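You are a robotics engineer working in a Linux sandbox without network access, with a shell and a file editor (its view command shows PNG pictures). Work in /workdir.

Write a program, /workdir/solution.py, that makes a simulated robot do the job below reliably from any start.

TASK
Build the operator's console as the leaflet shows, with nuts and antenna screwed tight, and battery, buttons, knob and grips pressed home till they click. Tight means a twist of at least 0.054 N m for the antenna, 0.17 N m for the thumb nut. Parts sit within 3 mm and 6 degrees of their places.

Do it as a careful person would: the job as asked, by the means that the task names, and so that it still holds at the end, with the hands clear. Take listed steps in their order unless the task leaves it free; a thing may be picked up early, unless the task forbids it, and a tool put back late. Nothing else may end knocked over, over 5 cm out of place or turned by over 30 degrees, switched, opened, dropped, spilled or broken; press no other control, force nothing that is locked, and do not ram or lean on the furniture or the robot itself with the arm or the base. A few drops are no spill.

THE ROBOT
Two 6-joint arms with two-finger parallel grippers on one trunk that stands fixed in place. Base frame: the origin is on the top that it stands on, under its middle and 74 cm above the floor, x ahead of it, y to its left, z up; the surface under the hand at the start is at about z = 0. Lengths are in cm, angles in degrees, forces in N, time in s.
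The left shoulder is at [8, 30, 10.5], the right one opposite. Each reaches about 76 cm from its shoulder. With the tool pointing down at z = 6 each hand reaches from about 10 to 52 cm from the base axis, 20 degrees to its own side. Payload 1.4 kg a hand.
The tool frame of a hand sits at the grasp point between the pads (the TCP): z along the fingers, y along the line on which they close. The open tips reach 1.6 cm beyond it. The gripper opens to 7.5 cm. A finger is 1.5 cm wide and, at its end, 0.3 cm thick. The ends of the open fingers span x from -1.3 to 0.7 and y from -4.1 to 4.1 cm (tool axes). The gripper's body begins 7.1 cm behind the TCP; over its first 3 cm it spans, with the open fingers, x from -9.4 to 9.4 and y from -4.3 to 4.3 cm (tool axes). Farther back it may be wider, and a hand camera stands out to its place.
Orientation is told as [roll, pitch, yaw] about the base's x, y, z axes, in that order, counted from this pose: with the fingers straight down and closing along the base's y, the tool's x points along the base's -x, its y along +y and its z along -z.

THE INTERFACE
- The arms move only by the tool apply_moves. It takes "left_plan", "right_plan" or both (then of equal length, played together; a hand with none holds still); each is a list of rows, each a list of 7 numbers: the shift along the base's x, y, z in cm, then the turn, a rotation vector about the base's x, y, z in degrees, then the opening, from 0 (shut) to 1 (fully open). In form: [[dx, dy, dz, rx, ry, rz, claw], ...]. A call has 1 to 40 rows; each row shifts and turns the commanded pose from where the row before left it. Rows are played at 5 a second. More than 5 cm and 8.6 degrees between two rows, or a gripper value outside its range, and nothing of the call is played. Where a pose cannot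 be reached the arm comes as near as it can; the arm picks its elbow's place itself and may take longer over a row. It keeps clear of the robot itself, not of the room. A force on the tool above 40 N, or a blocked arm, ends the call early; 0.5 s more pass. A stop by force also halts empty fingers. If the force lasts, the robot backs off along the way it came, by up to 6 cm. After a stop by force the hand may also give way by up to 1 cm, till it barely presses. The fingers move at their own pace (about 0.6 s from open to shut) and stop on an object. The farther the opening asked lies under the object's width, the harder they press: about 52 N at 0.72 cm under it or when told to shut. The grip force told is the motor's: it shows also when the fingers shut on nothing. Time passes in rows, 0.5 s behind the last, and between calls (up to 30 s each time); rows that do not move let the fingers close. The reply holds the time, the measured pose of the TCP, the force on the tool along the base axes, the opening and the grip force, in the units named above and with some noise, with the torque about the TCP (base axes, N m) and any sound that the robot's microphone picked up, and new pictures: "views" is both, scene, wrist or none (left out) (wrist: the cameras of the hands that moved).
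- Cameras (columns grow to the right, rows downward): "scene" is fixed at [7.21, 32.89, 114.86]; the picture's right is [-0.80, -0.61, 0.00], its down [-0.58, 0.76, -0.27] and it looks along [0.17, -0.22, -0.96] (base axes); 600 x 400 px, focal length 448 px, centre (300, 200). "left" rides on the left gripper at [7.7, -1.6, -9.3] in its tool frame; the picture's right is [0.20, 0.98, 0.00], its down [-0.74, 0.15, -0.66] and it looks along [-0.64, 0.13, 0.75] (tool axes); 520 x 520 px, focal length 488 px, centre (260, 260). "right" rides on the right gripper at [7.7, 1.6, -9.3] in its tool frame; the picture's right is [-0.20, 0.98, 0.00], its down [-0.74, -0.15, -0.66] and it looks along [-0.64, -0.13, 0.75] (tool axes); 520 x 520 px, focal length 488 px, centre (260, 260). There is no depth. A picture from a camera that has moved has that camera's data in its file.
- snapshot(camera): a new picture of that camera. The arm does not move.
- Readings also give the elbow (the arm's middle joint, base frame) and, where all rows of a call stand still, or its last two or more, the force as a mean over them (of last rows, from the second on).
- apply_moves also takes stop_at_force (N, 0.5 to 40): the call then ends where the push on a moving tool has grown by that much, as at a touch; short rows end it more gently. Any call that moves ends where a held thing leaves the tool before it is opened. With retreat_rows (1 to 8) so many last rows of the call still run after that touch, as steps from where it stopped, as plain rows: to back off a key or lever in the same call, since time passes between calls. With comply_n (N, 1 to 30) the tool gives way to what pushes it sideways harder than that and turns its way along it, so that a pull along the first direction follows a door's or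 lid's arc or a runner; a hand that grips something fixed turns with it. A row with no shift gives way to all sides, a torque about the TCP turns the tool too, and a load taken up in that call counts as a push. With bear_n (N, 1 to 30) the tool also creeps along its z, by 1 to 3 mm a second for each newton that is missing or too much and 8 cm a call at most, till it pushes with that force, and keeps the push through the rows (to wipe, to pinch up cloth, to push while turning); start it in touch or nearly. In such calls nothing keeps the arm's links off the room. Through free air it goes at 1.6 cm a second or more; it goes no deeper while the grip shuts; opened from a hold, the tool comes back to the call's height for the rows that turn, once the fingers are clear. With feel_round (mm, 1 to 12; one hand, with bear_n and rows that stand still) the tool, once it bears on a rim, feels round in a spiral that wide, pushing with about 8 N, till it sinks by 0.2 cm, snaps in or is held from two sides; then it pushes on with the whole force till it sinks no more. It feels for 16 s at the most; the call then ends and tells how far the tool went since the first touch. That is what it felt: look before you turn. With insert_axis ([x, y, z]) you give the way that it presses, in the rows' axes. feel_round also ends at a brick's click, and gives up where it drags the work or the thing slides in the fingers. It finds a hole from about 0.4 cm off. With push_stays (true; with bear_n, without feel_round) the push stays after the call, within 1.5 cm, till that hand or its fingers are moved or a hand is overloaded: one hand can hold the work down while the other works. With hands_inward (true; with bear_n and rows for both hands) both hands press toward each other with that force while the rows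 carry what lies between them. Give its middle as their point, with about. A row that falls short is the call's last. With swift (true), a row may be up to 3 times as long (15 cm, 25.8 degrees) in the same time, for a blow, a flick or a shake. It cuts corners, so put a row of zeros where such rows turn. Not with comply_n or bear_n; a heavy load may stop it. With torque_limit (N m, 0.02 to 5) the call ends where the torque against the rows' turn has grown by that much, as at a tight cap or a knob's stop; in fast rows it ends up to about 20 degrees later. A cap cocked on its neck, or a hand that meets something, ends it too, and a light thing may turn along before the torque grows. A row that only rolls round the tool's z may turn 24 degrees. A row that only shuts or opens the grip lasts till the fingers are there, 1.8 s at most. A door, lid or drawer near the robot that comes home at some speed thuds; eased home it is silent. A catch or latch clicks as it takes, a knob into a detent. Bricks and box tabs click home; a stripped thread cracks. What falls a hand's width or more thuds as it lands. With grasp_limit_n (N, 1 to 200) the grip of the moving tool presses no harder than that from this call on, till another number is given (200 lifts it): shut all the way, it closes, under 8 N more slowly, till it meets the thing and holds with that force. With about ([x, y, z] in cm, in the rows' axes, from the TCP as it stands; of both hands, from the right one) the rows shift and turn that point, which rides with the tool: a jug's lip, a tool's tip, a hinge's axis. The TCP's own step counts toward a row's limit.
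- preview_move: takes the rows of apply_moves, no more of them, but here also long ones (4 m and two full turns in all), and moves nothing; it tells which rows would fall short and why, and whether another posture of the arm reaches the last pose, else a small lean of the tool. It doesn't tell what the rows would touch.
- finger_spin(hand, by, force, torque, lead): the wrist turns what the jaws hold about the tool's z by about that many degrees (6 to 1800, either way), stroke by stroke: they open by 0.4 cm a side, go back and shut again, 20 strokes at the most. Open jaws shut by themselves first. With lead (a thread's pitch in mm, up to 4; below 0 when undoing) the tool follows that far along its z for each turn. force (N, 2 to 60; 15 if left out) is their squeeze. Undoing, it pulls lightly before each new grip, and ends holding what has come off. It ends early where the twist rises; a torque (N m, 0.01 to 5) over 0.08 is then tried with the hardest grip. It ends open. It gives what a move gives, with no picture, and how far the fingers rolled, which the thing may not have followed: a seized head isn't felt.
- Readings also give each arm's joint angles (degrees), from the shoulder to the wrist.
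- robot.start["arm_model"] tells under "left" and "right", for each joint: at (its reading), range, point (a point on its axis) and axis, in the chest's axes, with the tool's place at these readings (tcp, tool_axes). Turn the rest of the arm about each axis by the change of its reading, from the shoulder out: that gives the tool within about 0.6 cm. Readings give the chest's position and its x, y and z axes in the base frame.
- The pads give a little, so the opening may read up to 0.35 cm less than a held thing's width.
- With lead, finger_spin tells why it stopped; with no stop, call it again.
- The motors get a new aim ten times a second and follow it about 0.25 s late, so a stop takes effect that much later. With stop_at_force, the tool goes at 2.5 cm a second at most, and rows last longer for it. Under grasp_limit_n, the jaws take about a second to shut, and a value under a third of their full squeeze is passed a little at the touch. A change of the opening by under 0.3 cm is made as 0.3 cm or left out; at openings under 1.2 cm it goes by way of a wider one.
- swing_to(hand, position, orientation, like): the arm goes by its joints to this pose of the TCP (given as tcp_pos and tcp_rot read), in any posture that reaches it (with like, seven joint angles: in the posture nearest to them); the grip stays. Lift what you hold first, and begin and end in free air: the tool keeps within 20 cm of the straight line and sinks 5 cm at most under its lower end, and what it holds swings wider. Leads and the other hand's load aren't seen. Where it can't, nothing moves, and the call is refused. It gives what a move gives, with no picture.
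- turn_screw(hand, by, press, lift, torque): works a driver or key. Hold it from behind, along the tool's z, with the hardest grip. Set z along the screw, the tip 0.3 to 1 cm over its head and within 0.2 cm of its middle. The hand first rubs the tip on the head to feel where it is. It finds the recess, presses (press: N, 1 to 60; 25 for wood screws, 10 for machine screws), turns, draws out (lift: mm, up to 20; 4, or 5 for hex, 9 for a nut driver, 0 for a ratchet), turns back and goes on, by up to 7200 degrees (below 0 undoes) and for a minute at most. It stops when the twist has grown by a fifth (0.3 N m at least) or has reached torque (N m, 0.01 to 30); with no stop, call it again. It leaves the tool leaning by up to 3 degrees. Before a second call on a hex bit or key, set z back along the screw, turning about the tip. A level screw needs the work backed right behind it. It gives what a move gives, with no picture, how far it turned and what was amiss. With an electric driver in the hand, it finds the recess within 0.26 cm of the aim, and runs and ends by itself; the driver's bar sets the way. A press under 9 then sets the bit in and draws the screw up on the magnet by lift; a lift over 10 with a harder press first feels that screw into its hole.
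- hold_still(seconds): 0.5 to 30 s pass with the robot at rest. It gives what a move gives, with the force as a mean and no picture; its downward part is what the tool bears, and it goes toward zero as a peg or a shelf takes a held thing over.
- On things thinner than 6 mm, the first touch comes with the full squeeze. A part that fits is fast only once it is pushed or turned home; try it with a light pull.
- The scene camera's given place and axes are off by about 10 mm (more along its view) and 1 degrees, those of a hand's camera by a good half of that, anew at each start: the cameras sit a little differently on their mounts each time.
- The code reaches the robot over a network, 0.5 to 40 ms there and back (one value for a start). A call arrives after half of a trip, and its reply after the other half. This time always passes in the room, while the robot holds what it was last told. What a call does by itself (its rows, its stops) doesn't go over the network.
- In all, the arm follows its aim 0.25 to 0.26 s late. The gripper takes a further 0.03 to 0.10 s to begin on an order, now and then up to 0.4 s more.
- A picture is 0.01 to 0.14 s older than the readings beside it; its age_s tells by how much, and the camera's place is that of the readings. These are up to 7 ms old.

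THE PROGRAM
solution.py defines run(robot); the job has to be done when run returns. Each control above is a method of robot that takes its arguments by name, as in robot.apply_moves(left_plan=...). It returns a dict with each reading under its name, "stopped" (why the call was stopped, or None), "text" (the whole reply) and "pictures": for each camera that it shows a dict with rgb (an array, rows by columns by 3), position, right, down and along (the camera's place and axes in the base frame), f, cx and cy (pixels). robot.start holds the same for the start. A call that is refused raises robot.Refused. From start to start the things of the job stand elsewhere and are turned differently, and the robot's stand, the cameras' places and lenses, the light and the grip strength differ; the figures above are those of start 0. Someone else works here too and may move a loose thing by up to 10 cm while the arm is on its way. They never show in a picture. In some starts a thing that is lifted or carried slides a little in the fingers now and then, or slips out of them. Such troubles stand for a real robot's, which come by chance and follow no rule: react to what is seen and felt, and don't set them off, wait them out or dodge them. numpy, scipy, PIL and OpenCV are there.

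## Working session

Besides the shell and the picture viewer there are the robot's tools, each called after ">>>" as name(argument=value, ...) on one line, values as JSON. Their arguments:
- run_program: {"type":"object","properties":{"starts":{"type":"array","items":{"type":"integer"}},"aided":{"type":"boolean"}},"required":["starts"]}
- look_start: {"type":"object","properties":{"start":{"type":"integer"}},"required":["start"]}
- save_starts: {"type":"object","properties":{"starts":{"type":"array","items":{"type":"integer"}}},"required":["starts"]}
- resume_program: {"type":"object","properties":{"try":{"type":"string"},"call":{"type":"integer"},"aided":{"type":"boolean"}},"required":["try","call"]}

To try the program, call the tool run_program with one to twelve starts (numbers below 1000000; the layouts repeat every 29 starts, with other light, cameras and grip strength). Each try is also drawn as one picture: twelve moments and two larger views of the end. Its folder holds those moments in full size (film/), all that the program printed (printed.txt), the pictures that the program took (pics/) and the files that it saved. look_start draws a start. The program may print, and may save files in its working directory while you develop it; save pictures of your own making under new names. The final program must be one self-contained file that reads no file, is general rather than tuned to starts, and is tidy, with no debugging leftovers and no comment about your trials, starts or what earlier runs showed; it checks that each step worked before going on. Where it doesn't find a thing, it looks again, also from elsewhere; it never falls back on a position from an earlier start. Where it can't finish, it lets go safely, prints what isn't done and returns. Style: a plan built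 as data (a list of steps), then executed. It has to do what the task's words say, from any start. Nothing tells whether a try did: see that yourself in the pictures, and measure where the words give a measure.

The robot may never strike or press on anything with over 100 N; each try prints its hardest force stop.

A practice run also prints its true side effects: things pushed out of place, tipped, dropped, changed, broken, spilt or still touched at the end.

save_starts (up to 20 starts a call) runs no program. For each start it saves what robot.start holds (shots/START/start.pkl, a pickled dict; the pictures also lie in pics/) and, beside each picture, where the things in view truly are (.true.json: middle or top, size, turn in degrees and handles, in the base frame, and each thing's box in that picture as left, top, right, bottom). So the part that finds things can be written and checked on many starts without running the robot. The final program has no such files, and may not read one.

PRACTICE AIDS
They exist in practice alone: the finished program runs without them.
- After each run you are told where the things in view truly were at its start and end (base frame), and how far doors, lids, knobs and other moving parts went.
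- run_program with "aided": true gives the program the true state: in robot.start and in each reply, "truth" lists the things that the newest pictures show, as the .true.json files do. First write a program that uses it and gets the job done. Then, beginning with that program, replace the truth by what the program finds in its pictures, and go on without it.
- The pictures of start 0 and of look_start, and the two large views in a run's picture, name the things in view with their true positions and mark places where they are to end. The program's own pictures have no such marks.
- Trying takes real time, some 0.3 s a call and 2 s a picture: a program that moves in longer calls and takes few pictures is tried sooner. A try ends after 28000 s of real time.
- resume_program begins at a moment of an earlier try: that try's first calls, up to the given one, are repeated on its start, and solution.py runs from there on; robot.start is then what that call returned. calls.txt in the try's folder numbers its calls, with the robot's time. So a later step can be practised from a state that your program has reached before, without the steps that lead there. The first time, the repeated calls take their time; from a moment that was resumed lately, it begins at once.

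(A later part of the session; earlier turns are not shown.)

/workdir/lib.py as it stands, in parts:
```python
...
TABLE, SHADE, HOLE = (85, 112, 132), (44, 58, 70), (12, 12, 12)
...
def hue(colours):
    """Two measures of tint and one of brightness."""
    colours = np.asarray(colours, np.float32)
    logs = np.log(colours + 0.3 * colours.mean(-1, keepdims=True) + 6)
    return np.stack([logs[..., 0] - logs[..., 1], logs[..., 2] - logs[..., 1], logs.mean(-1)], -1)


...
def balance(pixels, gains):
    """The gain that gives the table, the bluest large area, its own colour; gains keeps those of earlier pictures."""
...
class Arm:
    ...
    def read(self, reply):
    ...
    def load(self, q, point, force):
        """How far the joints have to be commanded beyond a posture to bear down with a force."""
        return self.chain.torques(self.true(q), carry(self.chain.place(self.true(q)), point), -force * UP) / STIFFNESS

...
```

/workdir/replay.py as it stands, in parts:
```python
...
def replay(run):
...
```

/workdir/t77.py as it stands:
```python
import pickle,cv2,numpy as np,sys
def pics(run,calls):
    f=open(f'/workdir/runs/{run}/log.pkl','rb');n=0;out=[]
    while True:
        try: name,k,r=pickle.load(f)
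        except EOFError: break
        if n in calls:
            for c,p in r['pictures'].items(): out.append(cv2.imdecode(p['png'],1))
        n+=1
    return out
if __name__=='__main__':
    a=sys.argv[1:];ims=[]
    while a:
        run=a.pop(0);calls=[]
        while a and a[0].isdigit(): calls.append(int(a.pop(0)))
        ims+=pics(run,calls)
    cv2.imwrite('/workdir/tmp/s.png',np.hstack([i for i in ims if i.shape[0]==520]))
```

```bash
cd /workdir; awk '{n=substr($1,2)+0} n<=17' runs/045_start221/notes.txt | grep -E "LOOK|blob" | cut -c1-200 | head -60; python t77.py 045_start221 0 3 4 5 6 14; cat src/c_vision.py
```

```text
[0 0s]  blob 120807 [27.08 66.44] [('antenna', '0.04 0.19 1.00'), ('face panel', '0.01 0.04 0.68'), ('face panel', '0.01 0.04 0.75')]
[0 0s]  blob 15727 [19.33 56.38] [('white button', '0.27 0.80 1.00'), ('dust boot', '0.10 0.24 0.97'), ('radio module', '0.06 0.22 0.63')]
[0 0s]  blob 2925 [25.49 53.53] [('dial knob', '0.45 0.64 0.40'), ('joystick module', '0.33 0.94 0.31'), ('dust boot', '0.12 0.21 0.48')]
[0 0s]  blob 1472 [22.82 61.01] [('dial knob', '0.05 0.10 1.00'), ('dust boot', '0.05 0.10 1.00')]
[0 0s]  blob 663 [19.19 74.82] [('dial knob', '0.02 0.03 0.84')]
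[0 0s]  blob 451 [17.09 59.07] []
[0 0s]  blob 396 [16.82 69.99] []
[0 0s]  blob 349 [19.15 71.14] []
[0 0s]  blob 158 [22.24 63.5 ] []
[0 0s]  blob 136 [16.53 60.22] []
[0 0s]  blob 133 [18.79 60.41] []
[0 0s]  blob 132 [29.39 68.76] []
[0 0s] LOOK left [18.76 62.86 10.53] seen []
[1 4s]  blob 5183 [ 48.19 -45.23] []
[1 4s]  blob 2085 [ 52.58 -25.23] [('ball grip', '0.45 0.74 1.00')]
[1 4s]  blob 1620 [ 54.99 -16.09] [('dust boot', '0.30 0.46 0.60'), ('radio module', '0.14 0.48 0.37'), ('dial knob', '0.14 0.41 0.98')]
[1 4s] LOOK right [ 40.86 -28.86  11.02] seen ['ball grip']
[4 13s]  blob 187574 [31.16  7.61] [('case', '0.09 0.32 0.78'), ('case', '0.04 0.20 0.68'), ('case', '0.04 0.14 0.78')]
[4 13s] LOOK left [31.42 10.45 22.03] seen []
[5 17s]  blob 165278 [13.13  9.44] [('case', '0.03 0.11 0.87'), ('case', '0.03 0.10 0.94'), ('case', '0.03 0.11 0.93')]
[5 17s]  blob 1882 [12.14 28.36] [('dust boot', '0.05 0.09 0.77'), ('dial knob', '0.04 0.08 0.77'), ('radio module', '0.04 0.13 0.97')]
[5 17s] LOOK left [10.84  9.93 22.21] seen []
[6 21s]  blob 186082 [46.33  7.2 ] [('case', '0.03 0.12 0.81'), ('case', '0.02 0.12 0.79'), ('case', '0.02 0.13 0.73')]
[6 21s] LOOK left [42.45 13.53 21.4 ] seen []
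[7 24s]  blob 189007 [47.75 25.04] [('case', '0.04 0.12 0.83'), ('case', '0.03 0.10 0.91'), ('case', '0.03 0.10 0.88')]
[7 24s] LOOK left [46.29 28.03 22.21] seen []
[8 27s]  blob 191867 [33.67 24.3 ] [('case', '0.05 0.17 0.96'), ('case', '0.05 0.15 0.83'), ('case', '0.04 0.17 0.90')]
[8 27s] LOOK left [32.16 27.2  22.28] seen []
[9 30s]  blob 190495 [22.69 31.71] [('blue button', '0.11 0.16 0.99'), ('case', '0.04 0.14 0.62'), ('case', '0.03 0.10 0.77')]
[9 30s] LOOK left [24.02 33.2  17.08] seen []
[10 34s]  blob 188166 [13.29 50.91] [('case', '0.03 0.08 0.92'), ('case', '0.02 0.08 0.92'), ('case', '0.02 0.06 0.71')]
[10 34s] LOOK left [15.34 49.43 22.28] seen []
[11 37s]  blob 188935 [30.72 45.99] [('case', '0.05 0.14 0.50'), ('case', '0.04 0.12 0.88'), ('case', '0.04 0.12 0.89')]
[11 37s] LOOK left [27.63 46.37 22.09] seen []
[12 40s]  blob 185950 [47.46 43.59] [('case', '0.03 0.16 0.83'), ('case', '0.03 0.12 0.80'), ('case', '0.03 0.09 0.79')]
[12 40s] LOOK left [44.96 45.45 22.11] seen []
[14 49s]  blob 26798 [42.47 -2.29] [('circuit board', '0.52 0.85 0.98'), ('circuit board', '0.28 0.58 0.97'), ('circuit board', '0.13 0.34 0.98')]
[14 49s]  blob 3907 [18.66  1.95] [('joystick module', '0.36 0.84 1.00'), ('joystick module', '0.36 0.84 1.00'), ('joystick module', '0.25 0.58 1.00')]
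[14 49s]  blob 2045 [ 26.27 -13.31] [('dust boot', '0.69 0.87 1.00'), ('white button', '0.19 0.44 1.00'), ('antenna', '0.16 0.36 1.00')]
[14 49s]  blob 1834 [30.75  6.59] [('dust boot', '0.20 0.55 0.17'), ('radio module', '0.16 0.81 0.14'), ('joystick module', '0.13 0.65 0.13')]
[14 49s]  blob 648 [ 38.63 -15.01] [('antenna', '0.40 0.85 1.00'), ('dust boot', '0.07 0.33 0.77')]
[14 49s]  blob 322 [44.17  6.32] [('blue button', '0.48 0.91 0.26')]
[14 49s]  blob 227 [ 26.85 -26.01] []
[14 49s] LOOK right [ 31.09 -10.81  21.45] seen ['circuit board', 'dust boot', 'antenna']
[15 54s]  blob 10087 [ 0.53 -1.79] [('ball in its dish', '0.10 0.31 0.29'), ('ball in its dish', '0.08 0.26 0.24'), ('ball in its dish', '0.05 0.26 0.39')]
[15 54s]  blob 5630 [  9.08 -24.48] [('ball in its dish', '0.19 0.45 0.31'), ('joystick module', '0.11 0.28 0.99'), ('joystick module', '0.06 0.17 0.87')]
[15 54s]  blob 3952 [18.53  2.67] [('joystick module', '0.48 0.92 1.00'), ('joystick module', '0.35 0.72 1.00'), ('joystick module', '0.29 0.57 1.00')]
[15 54s]  blob 2065 [ 21.79 -25.96] [('stop button', '0.59 0.83 1.00'), ('battery', '0.04 0.28 1.00'), ('battery', '0.04 0.24 1.00')]
[15 54s]  blob 783 [ 26.77 -26.83] [('green button', '0.68 0.93 1.00'), ('radio module', '0.04 0.29 0.66'), ('radio module', '0.03 0.21 0.88')]
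[15 54s]  blob 402 [26.03  7.14] [('dial knob', '0.40 0.66 0.50'), ('white button', '0.38 0.73 0.25'), ('dust boot', '0.31 0.82 0.18')]
[15 54s] LOOK right [ 10.12 -11.07  21.18] seen ['joystick module', 'stop button', 'green button']
[16 59s]  blob 15091 [59.4   3.05] [('ball in its dish', '0.08 0.37 0.55'), ('case', '0.07 0.25 0.20'), ('case', '0.06 0.29 0.22')]
[16 59s]  blob 3456 [60.85 -9.54] [('ball in its dish', '0.58 0.78 0.17'), ('ball in its dish', '0.20 0.35 0.21'), ('joystick module', '0.06 0.24 0.74')]
[16 59s]  blob 3264 [32.28  7.41] [('radio module', '0.17 0.66 0.28'), ('radio module', '0.17 0.59 0.26'), ('dust boot', '0.14 0.42 0.33')]
[16 59s]  blob 728 [42.61  7.4 ] [('blue button', '0.65 0.84 0.74'), ('battery', '0.30 0.50 0.21'), ('battery', '0.23 0.44 0.25')]
[16 59s] LOOK right [44.52 -9.94 21.52] seen ['circuit board', 'ball grip', 'antenna', 'blue button']
[17 63s]  blob 6756 [ 45.02 -44.05] [('face panel', '0.01 0.44 0.10'), ('face panel', '0.01 0.48 0.08')]
[17 63s]  blob 5629 [ 58.21 -17.45] [('ball in its dish', '0.43 0.79 0.22'), ('dust boot', '0.10 0.28 1.00'), ('joystick module', '0.09 0.40 0.54')]
[17 63s]  blob 3906 [41.07 -6.59] [('circuit board', '0.79 0.99 0.13'), ('circuit board', '0.78 0.99 0.13'), ('circuit board', '0.60 0.84 0.12')]
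[17 63s] LOOK right [ 45.24 -29.18  21.39] seen ['ball grip', 'antenna']
# ----------------------------------------------------------------------------------------------
# Vision: the edges that a shape should show are matched to those of a picture
# ----------------------------------------------------------------------------------------------

def hue(colours):
    """Two measures of tint and one of brightness."""
    colours = np.asarray(colours, np.float32)
    logs = np.log(colours + 0.3 * colours.mean(-1, keepdims=True) + 6)
    return np.stack([logs[..., 0] - logs[..., 1], logs[..., 2] - logs[..., 1], logs.mean(-1)], -1)


def likeness(seen, expected):
    seen, expected = hue(seen), hue(expected)
    tint = 0.085 + 0.24 * np.linalg.norm(expected[..., :2], axis=-1)
    gaps = seen - expected
    return np.exp(-0.5 * ((gaps[..., :2] ** 2).sum(-1) / tint ** 2 + (gaps[..., 2] / 0.6) ** 2))


def balance(pixels, gains):
    """The gain that gives the table, the bluest large area, its own colour; gains keeps those of earlier pictures."""
    red, blue, light = (hue(pixels * np.median(gains, axis=0)) - hue(TABLE)).T
    table = (np.abs(blue - red - 0.08) < 0.2) & (np.abs(blue + red) < 0.16) & (light > -0.7)
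    if table.mean() > 0.06:
        table &= blue - red > np.quantile((blue - red)[table], 0.8) - 0.1
        gains.append(TABLE / np.median(pixels[table], axis=0))
    return np.float32(gains[-1])


class Picture:
    """A hand camera's picture, balanced on the table's colour. The rows that show the gripper's body are cut off."""

    def __init__(self, data, gains):
        self.smooth = cv2.GaussianBlur(np.asarray(data["rgb"], np.float32)[:-44], (0, 0), 0.7)
        self.smooth *= balance(self.smooth[::4, ::4].reshape(-1, 3), gains)
        self.focal = float(data["f"])
        self.centre = np.array([data["cx"], data["cy"]], float) - 0.5
        self.size = np.array(self.smooth.shape[1::-1])
        self.up = -UP
        self.hand = []

    def project(self, points):
        return self.centre + self.focal * points[..., :2] / np.maximum(points[..., 2:], 0.5)

    def rays(self, pixels):
        pixels = np.asarray(pixels, float)
        return np.concatenate([(pixels - self.centre) / self.focal, np.ones(pixels.shape[:-1] + (1,))], -1)

    def inside(self, pixels, border=4):
        return ((pixels > border) & (pixels < self.size - 1 - border)).all(-1)

    def sample(self, pixels):
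        grid = np.ascontiguousarray(pixels, np.float32)
        return cv2.remap(self.smooth, grid, None, cv2.INTER_LINEAR, borderMode=cv2.BORDER_REPLICATE)

    @cached_property
    def bare(self):
        """Where the picture shows the table, lit or in shadow."""
        tints = hue(cv2.GaussianBlur(self.smooth, (0, 0), 1.2)) - hue(TABLE)
        return (np.linalg.norm(tints[..., :2], axis=-1) < 0.095) & (np.abs(tints[..., 2] + 0.2) < 0.8)

    @cached_property
    def slopes(self):
        half = cv2.pyrDown(self.smooth)
        both = np.dstack([cv2.Sobel(half, cv2.CV_32F, *order, scale=1 / 8) for order in ((1, 0), (0, 1))])
        return np.pad(both / (np.linalg.norm(both, axis=2, keepdims=True) + 4), ((64, 64), (64, 64), (0, 0)))

    def frames(self, shape, frame):
        """The corners of the box in which a shape appears, or None where it is out of view."""
        points = carry(frame, shape.corners)
        flat = self.project(points[points[:, 2] > 2])
        if len(flat) and (flat.max(0) > 0).all() and (flat.min(0) < self.size).all():
            return flat.min(0), flat.max(0)
        return None

    def cover(self, bodies):
        mask = np.zeros(self.size[::-1], np.uint8)
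        for shape, frame in bodies:
            for rings, _ in shape.solids:
                flat = np.clip(self.project(carry(frame, rings.reshape(-1, 3))), -5000, 5000)
                cv2.fillConvexPoly(mask, cv2.convexHull(flat.round().astype(np.int32)), 1)
        return mask

    def cast(self, bodies, pixels):
        """Depth, colour, shading and body number of what (shape, pose) pairs would show at the pixels."""
        depth, owner = np.full(len(pixels), np.inf), np.full(len(pixels), -1)
        colour, shade = np.tile(np.array(TABLE, float), (len(pixels), 1)), np.full((len(pixels), 1), 0.8)
        rays = self.rays(pixels)
        for number, (shape, frame) in enumerate(bodies):
            flat = self.project(carry(frame, shape.corners))
            starts = [span[0] for span in shape.spans]
            low, high = np.minimum.reduceat(flat, starts), np.maximum.reduceat(flat, starts)
            near = ((pixels[:, 0] >= low[:, :1]) & (pixels[:, 0] <= high[:, :1])
                    & (pixels[:, 1] >= low[:, 1:]) & (pixels[:, 1] <= high[:, 1:]))
            normals = shape.normals @ frame[:3, :3].T
            offsets = shape.offsets + normals @ frame[:3, 3]
            light = 0.72 + 0.28 * normals @ self.up
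            for solid in np.flatnonzero(near.any(1)):
                _, first, last = shape.spans[solid]
                chosen = np.flatnonzero(near[solid])
                slope = rays[chosen] @ normals[first:last].T
                reach = offsets[first:last] / np.where(slope == 0, 1e-12, slope)
                entries = np.where(slope < 0, reach, 0.0)
                face, entry = entries.argmax(1), entries.max(1)
                hit = (entry < np.where(slope >= 0, reach, np.inf).min(1)) & (entry < depth[chosen]) & (entry > 0)
                chosen = chosen[hit]
                depth[chosen], owner[chosen], shade[chosen, 0] = entry[hit], number, light[first + face[hit]]
                colour[chosen] = np.where(shade[chosen] > 0.84, shape.sheens[solid], shape.colours[solid])
        return depth, colour, shade, owner


class Edges:
    """Points on the visible edges of a shape, each with the change of colour to expect across it."""

    def __init__(self, picture, shape, frame, others=(), most=700):
        facing = shape.normals @ inv(frame)[:3, 3] > shape.offsets
        one, two = facing[shape.edges[:, 2]], facing[shape.edges[:, 3]]
        ends = shape.edges[(one ^ two) | (shape.sharp & one), :2]
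        corners = carry(frame, shape.corners)
        ends = ends[(corners[ends, 2] > 2).all(1)]
        flat = picture.project(corners)
        along = flat[ends[:, 1]] - flat[ends[:, 0]]
        lengths = np.linalg.norm(along, axis=1)
        total = np.r_[0, np.cumsum(lengths)]
        marks = np.arange(1.0, total[-1], np.clip(total[-1] / (3 * most), 2.0, 8.0))
        which = np.searchsorted(total, marks) - 1
        share = ((marks - total[which]) / lengths[which])[:, None]
        ends, across = ends[which], unit(along[which]) @ [[0, 1], [-1, 0]]
        points = corners[ends[:, 0]] * (1 - share) + corners[ends[:, 1]] * share
        pixels = picture.project(points)
        keep = np.flatnonzero(picture.inside(pixels))
        probes = pixels[keep] + across[keep] * np.array([0, 0.8, -0.8])[:, None, None]
        depth, colour, shade, _ = picture.cast([(shape, frame), *others, *picture.hand], probes.reshape(-1, 2))
        depth, (_, one, two) = depth.reshape(3, -1), (colour * shade).reshape(3, -1, 3)
        sides = np.array([one - two, 0.6 * one - two, one - 0.6 * two, 0.33 * one - two, one - 0.33 * two]).transpose(1, 0, 2)
        strength = np.linalg.norm(one - two, axis=1)
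        painted = np.linalg.norm(np.subtract(*colour.reshape(3, -1, 3)[1:]), axis=1) > 0
        sides[~painted] = sides[~painted, :1]
        good = np.flatnonzero((depth[0] > points[keep, 2] - 0.08) & (strength > 14)
                              & (depth[1:].min(0) > points[keep, 2] - 0.6))
        good = good[::len(good) // most + 1]
        keep = keep[good]
        self.picture, self.ends, self.share, self.across = picture, ends[keep], share[keep], across[keep]
        self.local, self.pixels = carry(inv(frame), points[keep]), pixels[keep]
        self.contrasts, self.strength, self.trust = unit(sides[good]), strength[good], 0.3 + 0.7 * painted[good]

    def __len__(self):
        return len(self.pixels)

    def scan(self, reach):
        """Finds the picture's edges of the expected colour change within reach pixels of each point."""
        steps = np.arange(-reach - 1.5, reach + 1.6, 0.5)
        line = self.pixels[:, None] + steps[:, None] * self.across[:, None]
        side = (self.across @ [[0, 1], [-1, 0]])[:, None]
        profile = (self.picture.sample(line + side) + self.picture.sample(line - side)) / 2
        slope = profile[:, 2:] - profile[:, :-2]
        response = (slope @ self.contrasts.swapaxes(1, 2) * [1, 0.8, 0.8, 0.7, 0.7]).max(-1).clip(0)
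        response = response ** 3 / ((slope ** 2).sum(-1) + 1e-6)
        left, middle, right = response[:, :-2], response[:, 1:-1], response[:, 2:]
        peak = (middle > left) & (middle >= right) & (middle > 1.5)
        self.offsets = steps[2:-2] + np.where(peak, (left - right) / (4 * (left + right - 2 * middle) - 1e-9), 0)
        self.merit = peak * middle ** 2 / (middle ** 2 + (2.5 + 0.04 * self.strength[:, None]) ** 2)

    def shift(self, frame):
        """How far each point lies across its edge at this pose, and how that changes with a small step."""
        points = carry(frame, self.local)
        moved_by = ((self.picture.project(points) - self.pixels) * self.across).sum(1)
        pull = np.c_[self.across, -(self.across * points[:, :2]).sum(1) / points[:, 2]]
        pull = (pull * self.picture.focal / points[:, 2:]) @ frame[:3, :3]
        return moved_by, np.c_[pull, np.radians(np.cross(self.local, pull))]

    def match(self, moved_by, spread):
        """The likeliest distance from each point to its edge, and the weight that it deserves."""
        gaps = self.offsets - moved_by[:, None]
        odds = self.merit * np.exp(-0.5 * np.minimum((gaps / spread) ** 2, 60))
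        total = odds.sum(1)
        return (odds * gaps).sum(1) / (total + 1e-9), total / (total + 0.3)


class Sight:
    """How much of a shape should be in view, and whether its colours or those of the table are there."""

    def __init__(self, picture, shape, frame, others=()):
        self.share = self.area = self.likeness = self.bare = self.alone = 0.0
        box = picture.frames(shape, frame)
        if box is None:
            return
        low, high = np.maximum(box[0] - 5, -300), np.minimum(box[1] + 5, picture.size + 300)
        grid = low + (high - low) * (np.indices((26, 26)).reshape(2, -1).T + 0.5) / 26
        depth, colour, shade, owner = picture.cast([(shape, frame)], grid)
        free = picture.inside(grid, 1) & (picture.cast([*others, *picture.hand], grid)[0] >= depth)
        shown, beside = free & (owner == 0), free & (owner < 0)
        if shown.any():
            bare = picture.bare[tuple(np.clip(grid, 0, picture.size - 1).astype(int).T[::-1])]
            self.share, self.area = shown.sum() / (owner == 0).sum(), shown.mean() * np.prod(high - low)
            self.likeness = float(likeness(picture.sample(grid[None, shown])[0], (colour * shade)[shown]).mean())
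            self.bare, self.alone = bare[shown].mean(), bare[beside].sum() / max(beside.sum(), 1)


def fit(picture, shape, guess, doubt, others=(), start=None, reach=8):
    """Refines a pose in the camera's frame; doubt is the covariance of the guess, in the shape's axes.

    Returns the pose, the share of the expected edges that were found, and the information gained.
    """
    frame, prior = guess if start is None else start, np.linalg.inv(doubt)
    score, gained = 0.0, np.zeros((6, 6))
    for spreads in (np.geomspace(reach / 1.8, 1.2, 10), [1.3, 1.0, 0.8, 0.8, 0.7, 0.7]):
        edges = Edges(picture, shape, frame, others)
        if len(edges) < 12:
            return frame, 0.0, np.zeros((6, 6))
        edges.scan(np.ceil(2 * spreads[0]))
        for spread in spreads:
            moved_by, slopes = edges.shift(frame)
            gaps, weights = edges.match(moved_by, spread)
            weighted = slopes.T * weights * edges.trust / (spread ** 2 * (1.5 + len(edges) / 100))
            gained = weighted @ slopes
            step = np.linalg.solve(gained + prior, weighted @ gaps - prior @ step_of(inv(guess) @ frame))
            frame = frame @ nudge(step)
        found = weights * np.exp(-0.5 * (gaps / 0.9) ** 2)
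        score = 1.35 * np.average(found, weights=np.minimum(edges.strength, 80) * edges.trust)
    return frame, score, gained


def slide(picture, shape, frame, reach, deep=0.0, others=()):
    """Shifts a pose by up to reach pixels across the line of sight and deep cm along it, to where it matches best."""
    edges = Edges(picture, shape, frame, others, most=160)
    if len(edges) < 12:
        return frame, 0.0
    span, middle = int(min(reach / 2 + 1, 63)), carry(frame, edges.local.mean(0))
    wanted = (edges.across[:, :, None] * edges.contrasts[:, :1]).reshape(-1, 6)
    wanted = (wanted * np.sqrt(edges.trust[:, None])).astype(np.float32)
    count = int(deep / norm(middle) * norm(edges.pixels.std(0)) / 3 + 0.5)
    results = []
    for depth in np.arange(-count, count + 1) * deep / (count + 0.5):
        trial = pose(unit(middle) * depth) @ frame
        pixels = np.clip(picture.project(carry(trial, edges.local)), 0, picture.size - 1)
        votes = np.zeros((2 * span + 1, 2 * span + 1), np.float32)
        for (column, row), change in zip(np.round(pixels / 2).astype(int) + 64, wanted):
            window = picture.slopes[row - span:row + span + 1, column - span:column + span + 1]
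            votes += np.maximum(window @ change, 0) ** 2
        row, column = np.unravel_index(votes.argmax(), votes.shape)
        target = picture.rays(picture.project(middle) + 2.0 * np.array([column - span, row - span]))
        swing = np.degrees(np.cross(unit(middle), unit(target)))
        results.append((pose(axes=turn(swing)) @ trial, votes.max() / (edges.trust.sum() + 10)))
    return max(results, key=lambda result: result[1])
```

View /workdir/tmp/s.png

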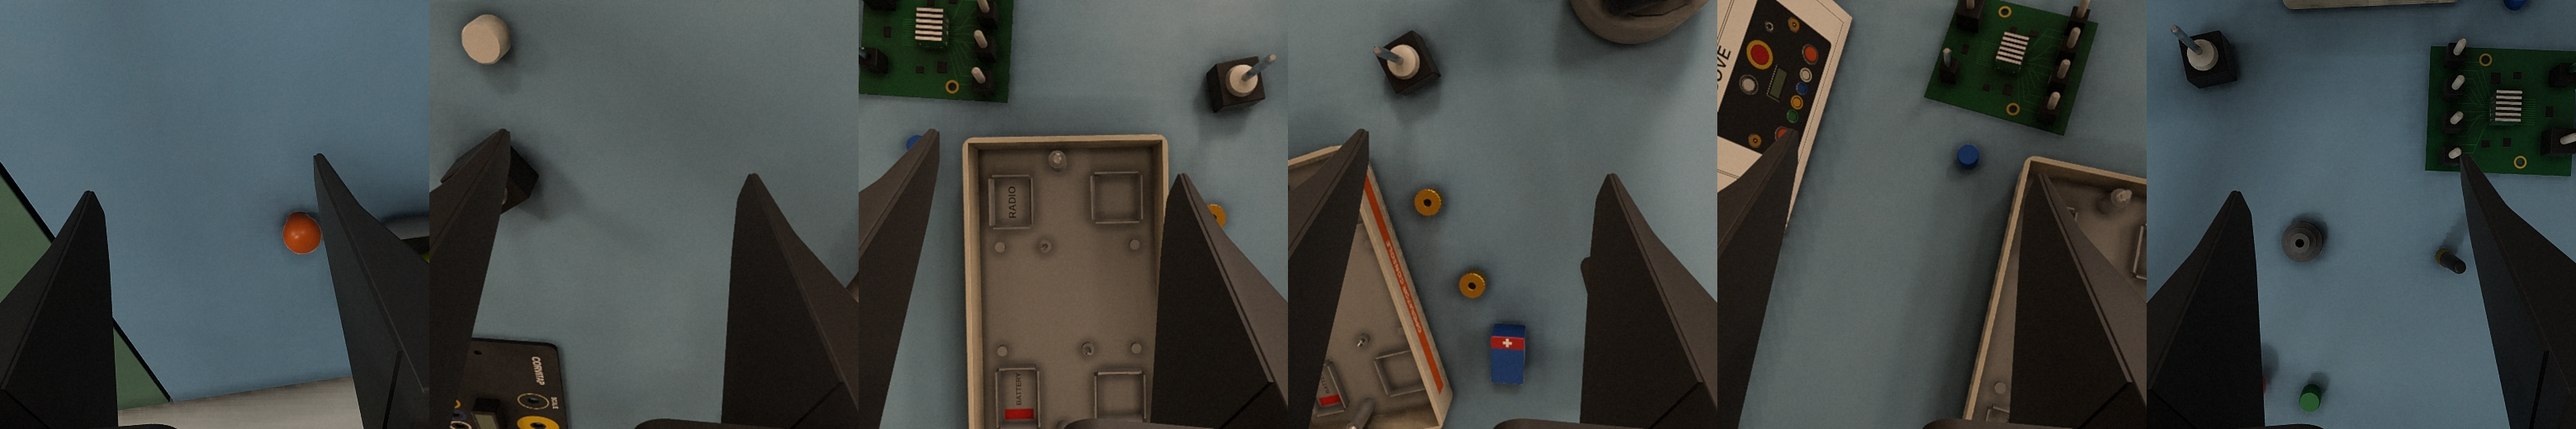

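```bash
cd /workdir; cat t77.py; cat t85.py; awk '{n=substr($1,2)+0} n>=146&&n<=160' runs/045_start212/notes.txt | grep -v "blob\|track" | cut -c1-220; sed -n 147,160p runs/045_start212/calls.txt | cut -c1-260
```

```text
import pickle,cv2,numpy as np,sys
def pics(run,calls):
    f=open(f'/workdir/runs/{run}/log.pkl','rb');n=0;out=[]
    while True:
        try: name,k,r=pickle.load(f)
        except EOFError: break
        if n in calls:
            for c,p in r['pictures'].items(): out.append(cv2.imdecode(p['png'],1))
        n+=1
    return out
if __name__=='__main__':
    a=sys.argv[1:];ims=[]
    while a:
        run=a.pop(0);calls=[]
        while a and a[0].isdigit(): calls.append(int(a.pop(0)))
        ims+=pics(run,calls)
    cv2.imwrite('/workdir/tmp/s.png',np.hstack([i for i in ims if i.shape[0]==520]))
# t85.py RUN name call... : seek on logged looks
import sys,pickle
exec(open('/workdir/lib.py').read())
class A:
    held=pinching=None;mounted=True;oriented=False;slots=np.arange(24);name='x'
    def camera(s): return s.cam
    def mount(s): return s.mnt
    def tool(s): return s.cam
class W(World):
    def slopes(s,arm,frame,thing=None):
        S=np.zeros((6,len(s.state)));S[:,:6]=transfer(frame,pose(frame[:3,3]))*(np.array([.05,.05,.1,.2,.2,.2])/ARM_DOUBT[:6])
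        if thing: S[:,np.r_[thing.slots,thing.perch]]=transfer(frame,s.ground(thing)@pose(yaw=-s.state[thing.slots[2]]))[:,FLAT+PERCH]
        return S
def load(run):
    dumps={};log=[]
    for fn,put in (('looks.pkl',lambda d:dumps.__setitem__(d['call'],d)),('log.pkl',log.append)):
        f=open(f'/workdir/runs/{run}/{fn}','rb')
        while True:
            try: put(pickle.load(f))
            except EOFError: break
    return dumps,log
def look_of(dumps,log,c,name):
    x=dumps[c];p=log[c][2]['pictures'][x['arm']]
    a=A();a.cam,a.mnt,a.opening,a.gains=x['camera'],x['mount'],x['opening'],list(x['gain']);w=W()
    seen=[]
    for n,f,s,st in x['things']:
        t=next(t for t in w.things if t.kind.name==n and not t.known)
        if n==name and not st: continue
        g=pose([*f[:2,3],0],yaw=yaw_of(f));w.put(t,[*f[:2,3],yaw_of(f)],(.01,.01,.01),inv(g)@f);w.forget(t.perch,0,0)
        if s: seen.append(t)
    L=Look(w,a,{**p,'rgb':cv2.imdecode(p['png'],1)[:,:,::-1]});L.seen={t:None for t in seen}
    return L,next(t for t in w.things if t.kind.name==name and not t.known)
if __name__=='__main__':
  run,name=sys.argv[1:3];dumps,log=load(run)
  for c in [c for c in dumps if int(sys.argv[3])<=c<=int(sys.argv[4])]:
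    L,me=look_of(dumps,log,c,name);_STATE['calls']=c;t0=_tm.process_time();L.seek(me)
    if me.known: f=L.world.frame(me);print(c,'FOUND',carry(f,me.kind.shape.middle).round(1),'yaw',round(yaw_of(f)),'tilt',round(tilt_of(f),1),me in L.seen,f'{_tm.process_time()-t0:.1f}s');shown(L)
[146 540s]     late [ 0.  0. -0.  0. -0. -0.] way [ 0  1  0 -1  0  1]
[146 540s] LOOK left [13.39 42.64 12.95] seen []
[146 540s] INSPECT joystick module [   5.72   38.47 -179.66] r1 tilt 90 yaw -180 [6. 6. 6.] opp 1 r0 tilt 0 yaw -91 [4. 4. 4.] opp 13
[146 540s] TROUBLE the joystick module cannot be made out
[147 545s]     late [ 0.18  0.23 -0.13 -0.23  0.01 -0.02] way [-1 -1  1 -1 -1  1]
[147 545s] LOOK left [ 9.36 45.79 15.  ] seen []
[148 555s]     late [ 0.65 -0.65  0.   -0.   -1.51  0.  ] way [ 1 -1  0  0 -1  1]
[148 555s] LOOK left [-9.09 22.12 15.38] seen ['yellow button']
[149 565s]     late [-0.21 -0.05 -0.1   0.12  0.16 -0.06] way [ 1  1 -1  1  1 -1]
[149 565s] LOOK left [-9.   20.63 13.83] seen []
[150 576s]     late [ 0.1  -0.03  0.09 -0.19 -0.06  0.14] way [-1  1 -1 -1 -1  1]
[150 576s] LOOK left [-27.23  14.54  13.78] seen []
[151 580s] TEXT swing_to ['the left forearm leant on something, up to 25 N', 'stopped (left hand): the force on the tool passed its limit at 40 N (the readings are from after the stop); the commanded pose is now the meas
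[152 581s] TEXT apply_moves ['the left forearm leant on something, up to 5 N', "stopped in row 1 (left hand): the arm was blocked (forearm on the robot's body); the commanded pose is now the measured one"]
[154 583s] TEXT swing_to ['the left forearm leant on something, up to 6 N', "stopped (left hand): the arm was blocked (arm near the robot's body); the commanded pose is now the measured one"]
[155 583s] TEXT swing_to ["stopped (left hand): the arm was blocked (arm near the robot's body); the commanded pose is now the measured one"]
[156 588s]     late [-0.01  0.11  0.48 -0.64 -0.1  -0.15] way [ 1  1 -1 -1 -1  1]
[156 588s] LOOK right [32.37  6.03 15.71] seen ['case', 'joystick module', 'dust boot']
[157 592s]     late [-0.06  0.44  0.2   0.47  0.14  0.08] way [-1 -1  1  1  1 -1]
[158 595s] TEXT swing_to ['the left forearm leant on something, up to 6 N']
[159 600s]     late [-0.2   0.08  0.17 -0.65  0.24 -0.56] way [ 1  1 -1 -1 -1  1]
[159 600s] LOOK right [18.06  6.23 19.74] seen ['case', 'dust boot', 'ball grip', 'thumb nut', 'white button', 'yellow button']
[160 605s]     late [ 0.45  0.06  0.03  0.37 -0.12  0.45] way [-1 -1  1  1  1 -1]
147 545.1 s apply_moves
148 555.2 s apply_moves
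149 565.2 s apply_moves
150 576.3 s apply_moves
151 580.5 s swing_to
152 581.1 s apply_moves
153 581.8 s swing_to
154 582.7 s swing_to
155 583.4 s swing_to
156 587.7 s apply_moves
157 592.4 s apply_moves
158 595.3 s swing_to
159 599.7 s apply_moves
160 605.4 s apply_moves
```

```bash
cd /workdir; cat > t89.py <<'E'
exec(open('/workdir/replay.py').read())
import glob
def newbal(pixels,gains):
    red, blue, light = (hue(pixels * np.median(gains, axis=0)) - hue(TABLE)).T
    wide=1+3/len(gains)**2
    table = (np.abs(blue - red - 0.08) < 0.2*wide) & (np.abs(blue + red) < 0.16*wide) & (light > -0.7)
    if table.mean() > 0.06:
        table &= blue - red > np.quantile((blue - red)[table], 0.8) - 0.1
        gains.append(TABLE / np.median(pixels[table], axis=0))
    return np.float32(gains[-1])
rows=[]
for d in sorted(glob.glob('/workdir/runs/04[245]_*')+glob.glob('/workdir/runs/03[67]_*')):
    f=open(d+'/log.pkl','rb');pics={'left':[],'right':[]}
    for n in range(34):
        try: name,k,r=pickle.load(f)
        except EOFError: break
        for c,p in r['pictures'].items():
            if c in pics and len(pics[c])<8: pics[c].append(cv2.GaussianBlur(cv2.imdecode(p['png'],1)[:-44,:,::-1].astype(np.float32),(0,0),0.7)[::4,::4].reshape(-1,3))
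    for c in pics:
        g1=[(0.87,0.94,1.03)];g2=list(g1)
        a=np.array([balance(p,g1) for p in pics[c]]);b=np.array([newbal(p,g2) for p in pics[c]])
        t=np.array(TABLE)/np.median(b,0)*g1[0];r_,b_,l_=hue(t)-hue(TABLE)
        la,lb=np.log(a/a[:,1:2]),np.log(b/b[:,1:2])
        rows.append((d[-12:],c,b_-r_,b_+r_,l_,np.abs(la-lb).max(),np.abs(lb-np.median(lb,0)).max()))
A=np.array([r[2:] for r in rows]);print(len(A));print(np.quantile(A,[0,.02,.1,.5,.9,.98,1],axis=0))
for r in rows:
    if r[5]>0.02 or r[6]>0.07: print(r[0],r[1],np.array(r[2:]))
E
cd scratch; NOTES=/dev/null python ../t89.py
```

```text
120
[[-0.15 -0.05 -0.3   0.    0.01]
 [-0.1  -0.05 -0.25  0.    0.01]
 [-0.06 -0.04 -0.2   0.    0.01]
 [ 0.   -0.01 -0.04  0.    0.02]
 [ 0.08  0.04  0.12  0.    0.03]
 [ 0.11  0.05  0.17  0.01  0.04]
 [ 0.12  0.06  0.21  0.11  0.05]]
/037_start28 left [ 0.04 -0.01 -0.23  0.02  0.03]
045_start221 left [-0.15 -0.   -0.21  0.11  0.01]
```

```bash
cd /workdir; for d in runs/04[245]_start*; do grep -h "LOOK" $d/notes.txt | sed 's/.*LOOK \([a-z]*\) \[ *\([-0-9.]*\) *\([-0-9.]*\).*/\2 \3 \1/' | sort -n | head -1 | sed "s|^|${d:5} |"; done | sort -k2 -n | head -12; cd scratch; NOTES=/dev/null python ../t85.py 045_start212 "joystick module" 76 186; cd ..; grep -h "FOUND" runs/04[245]_start*/notes.txt | sed 's/.*FOUND \([a-z ]*\) \[ *\([-0-9.]*\) *\([-0-9.]*\).*/\2 \3 \1/' | sort -n | head -14; python t77.py 045_start212 78 79 156
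```

```text
045_start212 -27.23 14.54 left
045_start221 -8.46 -17.75 right
044_start127 -4.91 17.82 left
042_start13 0.99 12.88 left
042_start8 1.81 11.99 left
042_start18 3.17 46.65 left
045_start225 4.13 16.2 left
045_start215 4.9 -13.24 right
042_start12 5.26 12.31 left
044_start121 5.28 13.71 left
042_start25 5.39 -13.28 right
042_start15 5.41 12.09 left
80 FOUND [34.4 -4.1  4.7] yaw 104 tilt 0.1 True 1.2s
84 FOUND [34.3 -4.5  4.5] yaw -166 tilt 0.4 True 0.7s
156 FOUND [34.3 -4.2  4.6] yaw -165 tilt 0.7 True 1.1s
162 FOUND [48.9 40.4  2.3] yaw 92 tilt 93.4 True 0.8s
167 FOUND [48.9 41.3  1.6] yaw 92 tilt 95.7 True 0.7s
170 FOUND [34.3 -3.9  4.7] yaw 14 tilt 0.7 True 0.8s
172 FOUND [34.  -3.8  4.5] yaw -165 tilt 1.2 True 0.9s
2.02 -32.68 face panel
2.18 17.27 thumb nut
3.81 46.47 yellow button
4.79 -23.52 joystick module
5.14 -36.65 joystick module
5.6 36.27 joystick module
5.86 15.3 ball grip
6.2 15.41 ball grip
6.23 38.27 joystick module
6.35 -5.28 thumb nut
6.5 -10.8 ball grip
6.85 -44.37 joystick module
6.95 -44.33 joystick module
6.98 -5.52 thumb nut
```

View /workdir/tmp/s.png

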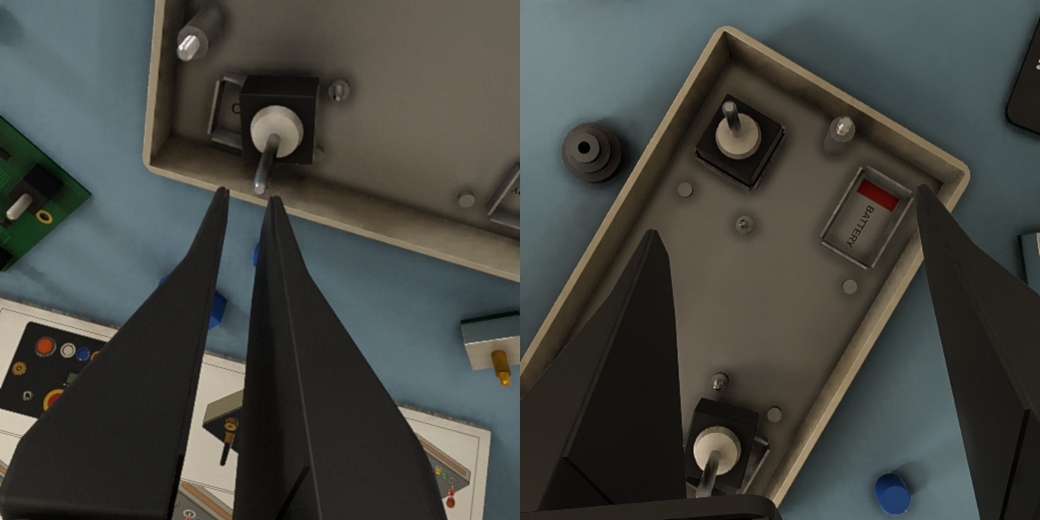

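```bash
cd /workdir; wc -l src/*.py; grep -n "def balance" -A32 src/c_vision.py
```

```text
   159 src/a_geom.py
   163 src/b_parts.py
   244 src/c_vision.py
    79 src/d_arm.py
   423 src/e_world.py
   276 src/f_hand.py
   168 src/g_paths.py
   190 src/h_plan.py
   480 src/i_job.py
  2182 total
19:def balance(pixels, gains):
20-    """The gain that gives the table, the bluest large area, its own colour; gains keeps those of earlier pictures."""
21-    red, blue, light = (hue(pixels * np.median(gains, axis=0)) - hue(TABLE)).T
22-    table = (np.abs(blue - red - 0.08) < 0.2) & (np.abs(blue + red) < 0.16) & (light > -0.7)
23-    if table.mean() > 0.06:
24-        table &= blue - red > np.quantile((blue - red)[table], 0.8) - 0.1
25-        gains.append(TABLE / np.median(pixels[table], axis=0))
26-    return np.float32(gains[-1])
27-
28-
29-class Picture:
30-    """A hand camera's picture, balanced on the table's colour. The rows that show the gripper's body are cut off."""
31-
32-    def __init__(self, data, gains):
33-        self.smooth = cv2.GaussianBlur(np.asarray(data["rgb"], np.float32)[:-44], (0, 0), 0.7)
34-        self.smooth *= balance(self.smooth[::4, ::4].reshape(-1, 3), gains)
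35-        self.focal = float(data["f"])
36-        self.centre = np.array([data["cx"], data["cy"]], float) - 0.5
37-        self.size = np.array(self.smooth.shape[1::-1])
38-        self.up = -UP
39-        self.hand = []
40-
41-    def project(self, points):
42-        return self.centre + self.focal * points[..., :2] / np.maximum(points[..., 2:], 0.5)
43-
44-    def rays(self, pixels):
45-        pixels = np.asarray(pixels, float)
46-        return np.concatenate([(pixels - self.centre) / self.focal, np.ones(pixels.shape[:-1] + (1,))], -1)
47-
48-    def inside(self, pixels, border=4):
49-        return ((pixels > border) & (pixels < self.size - 1 - border)).all(-1)
50-
51-    def sample(self, pixels):
```

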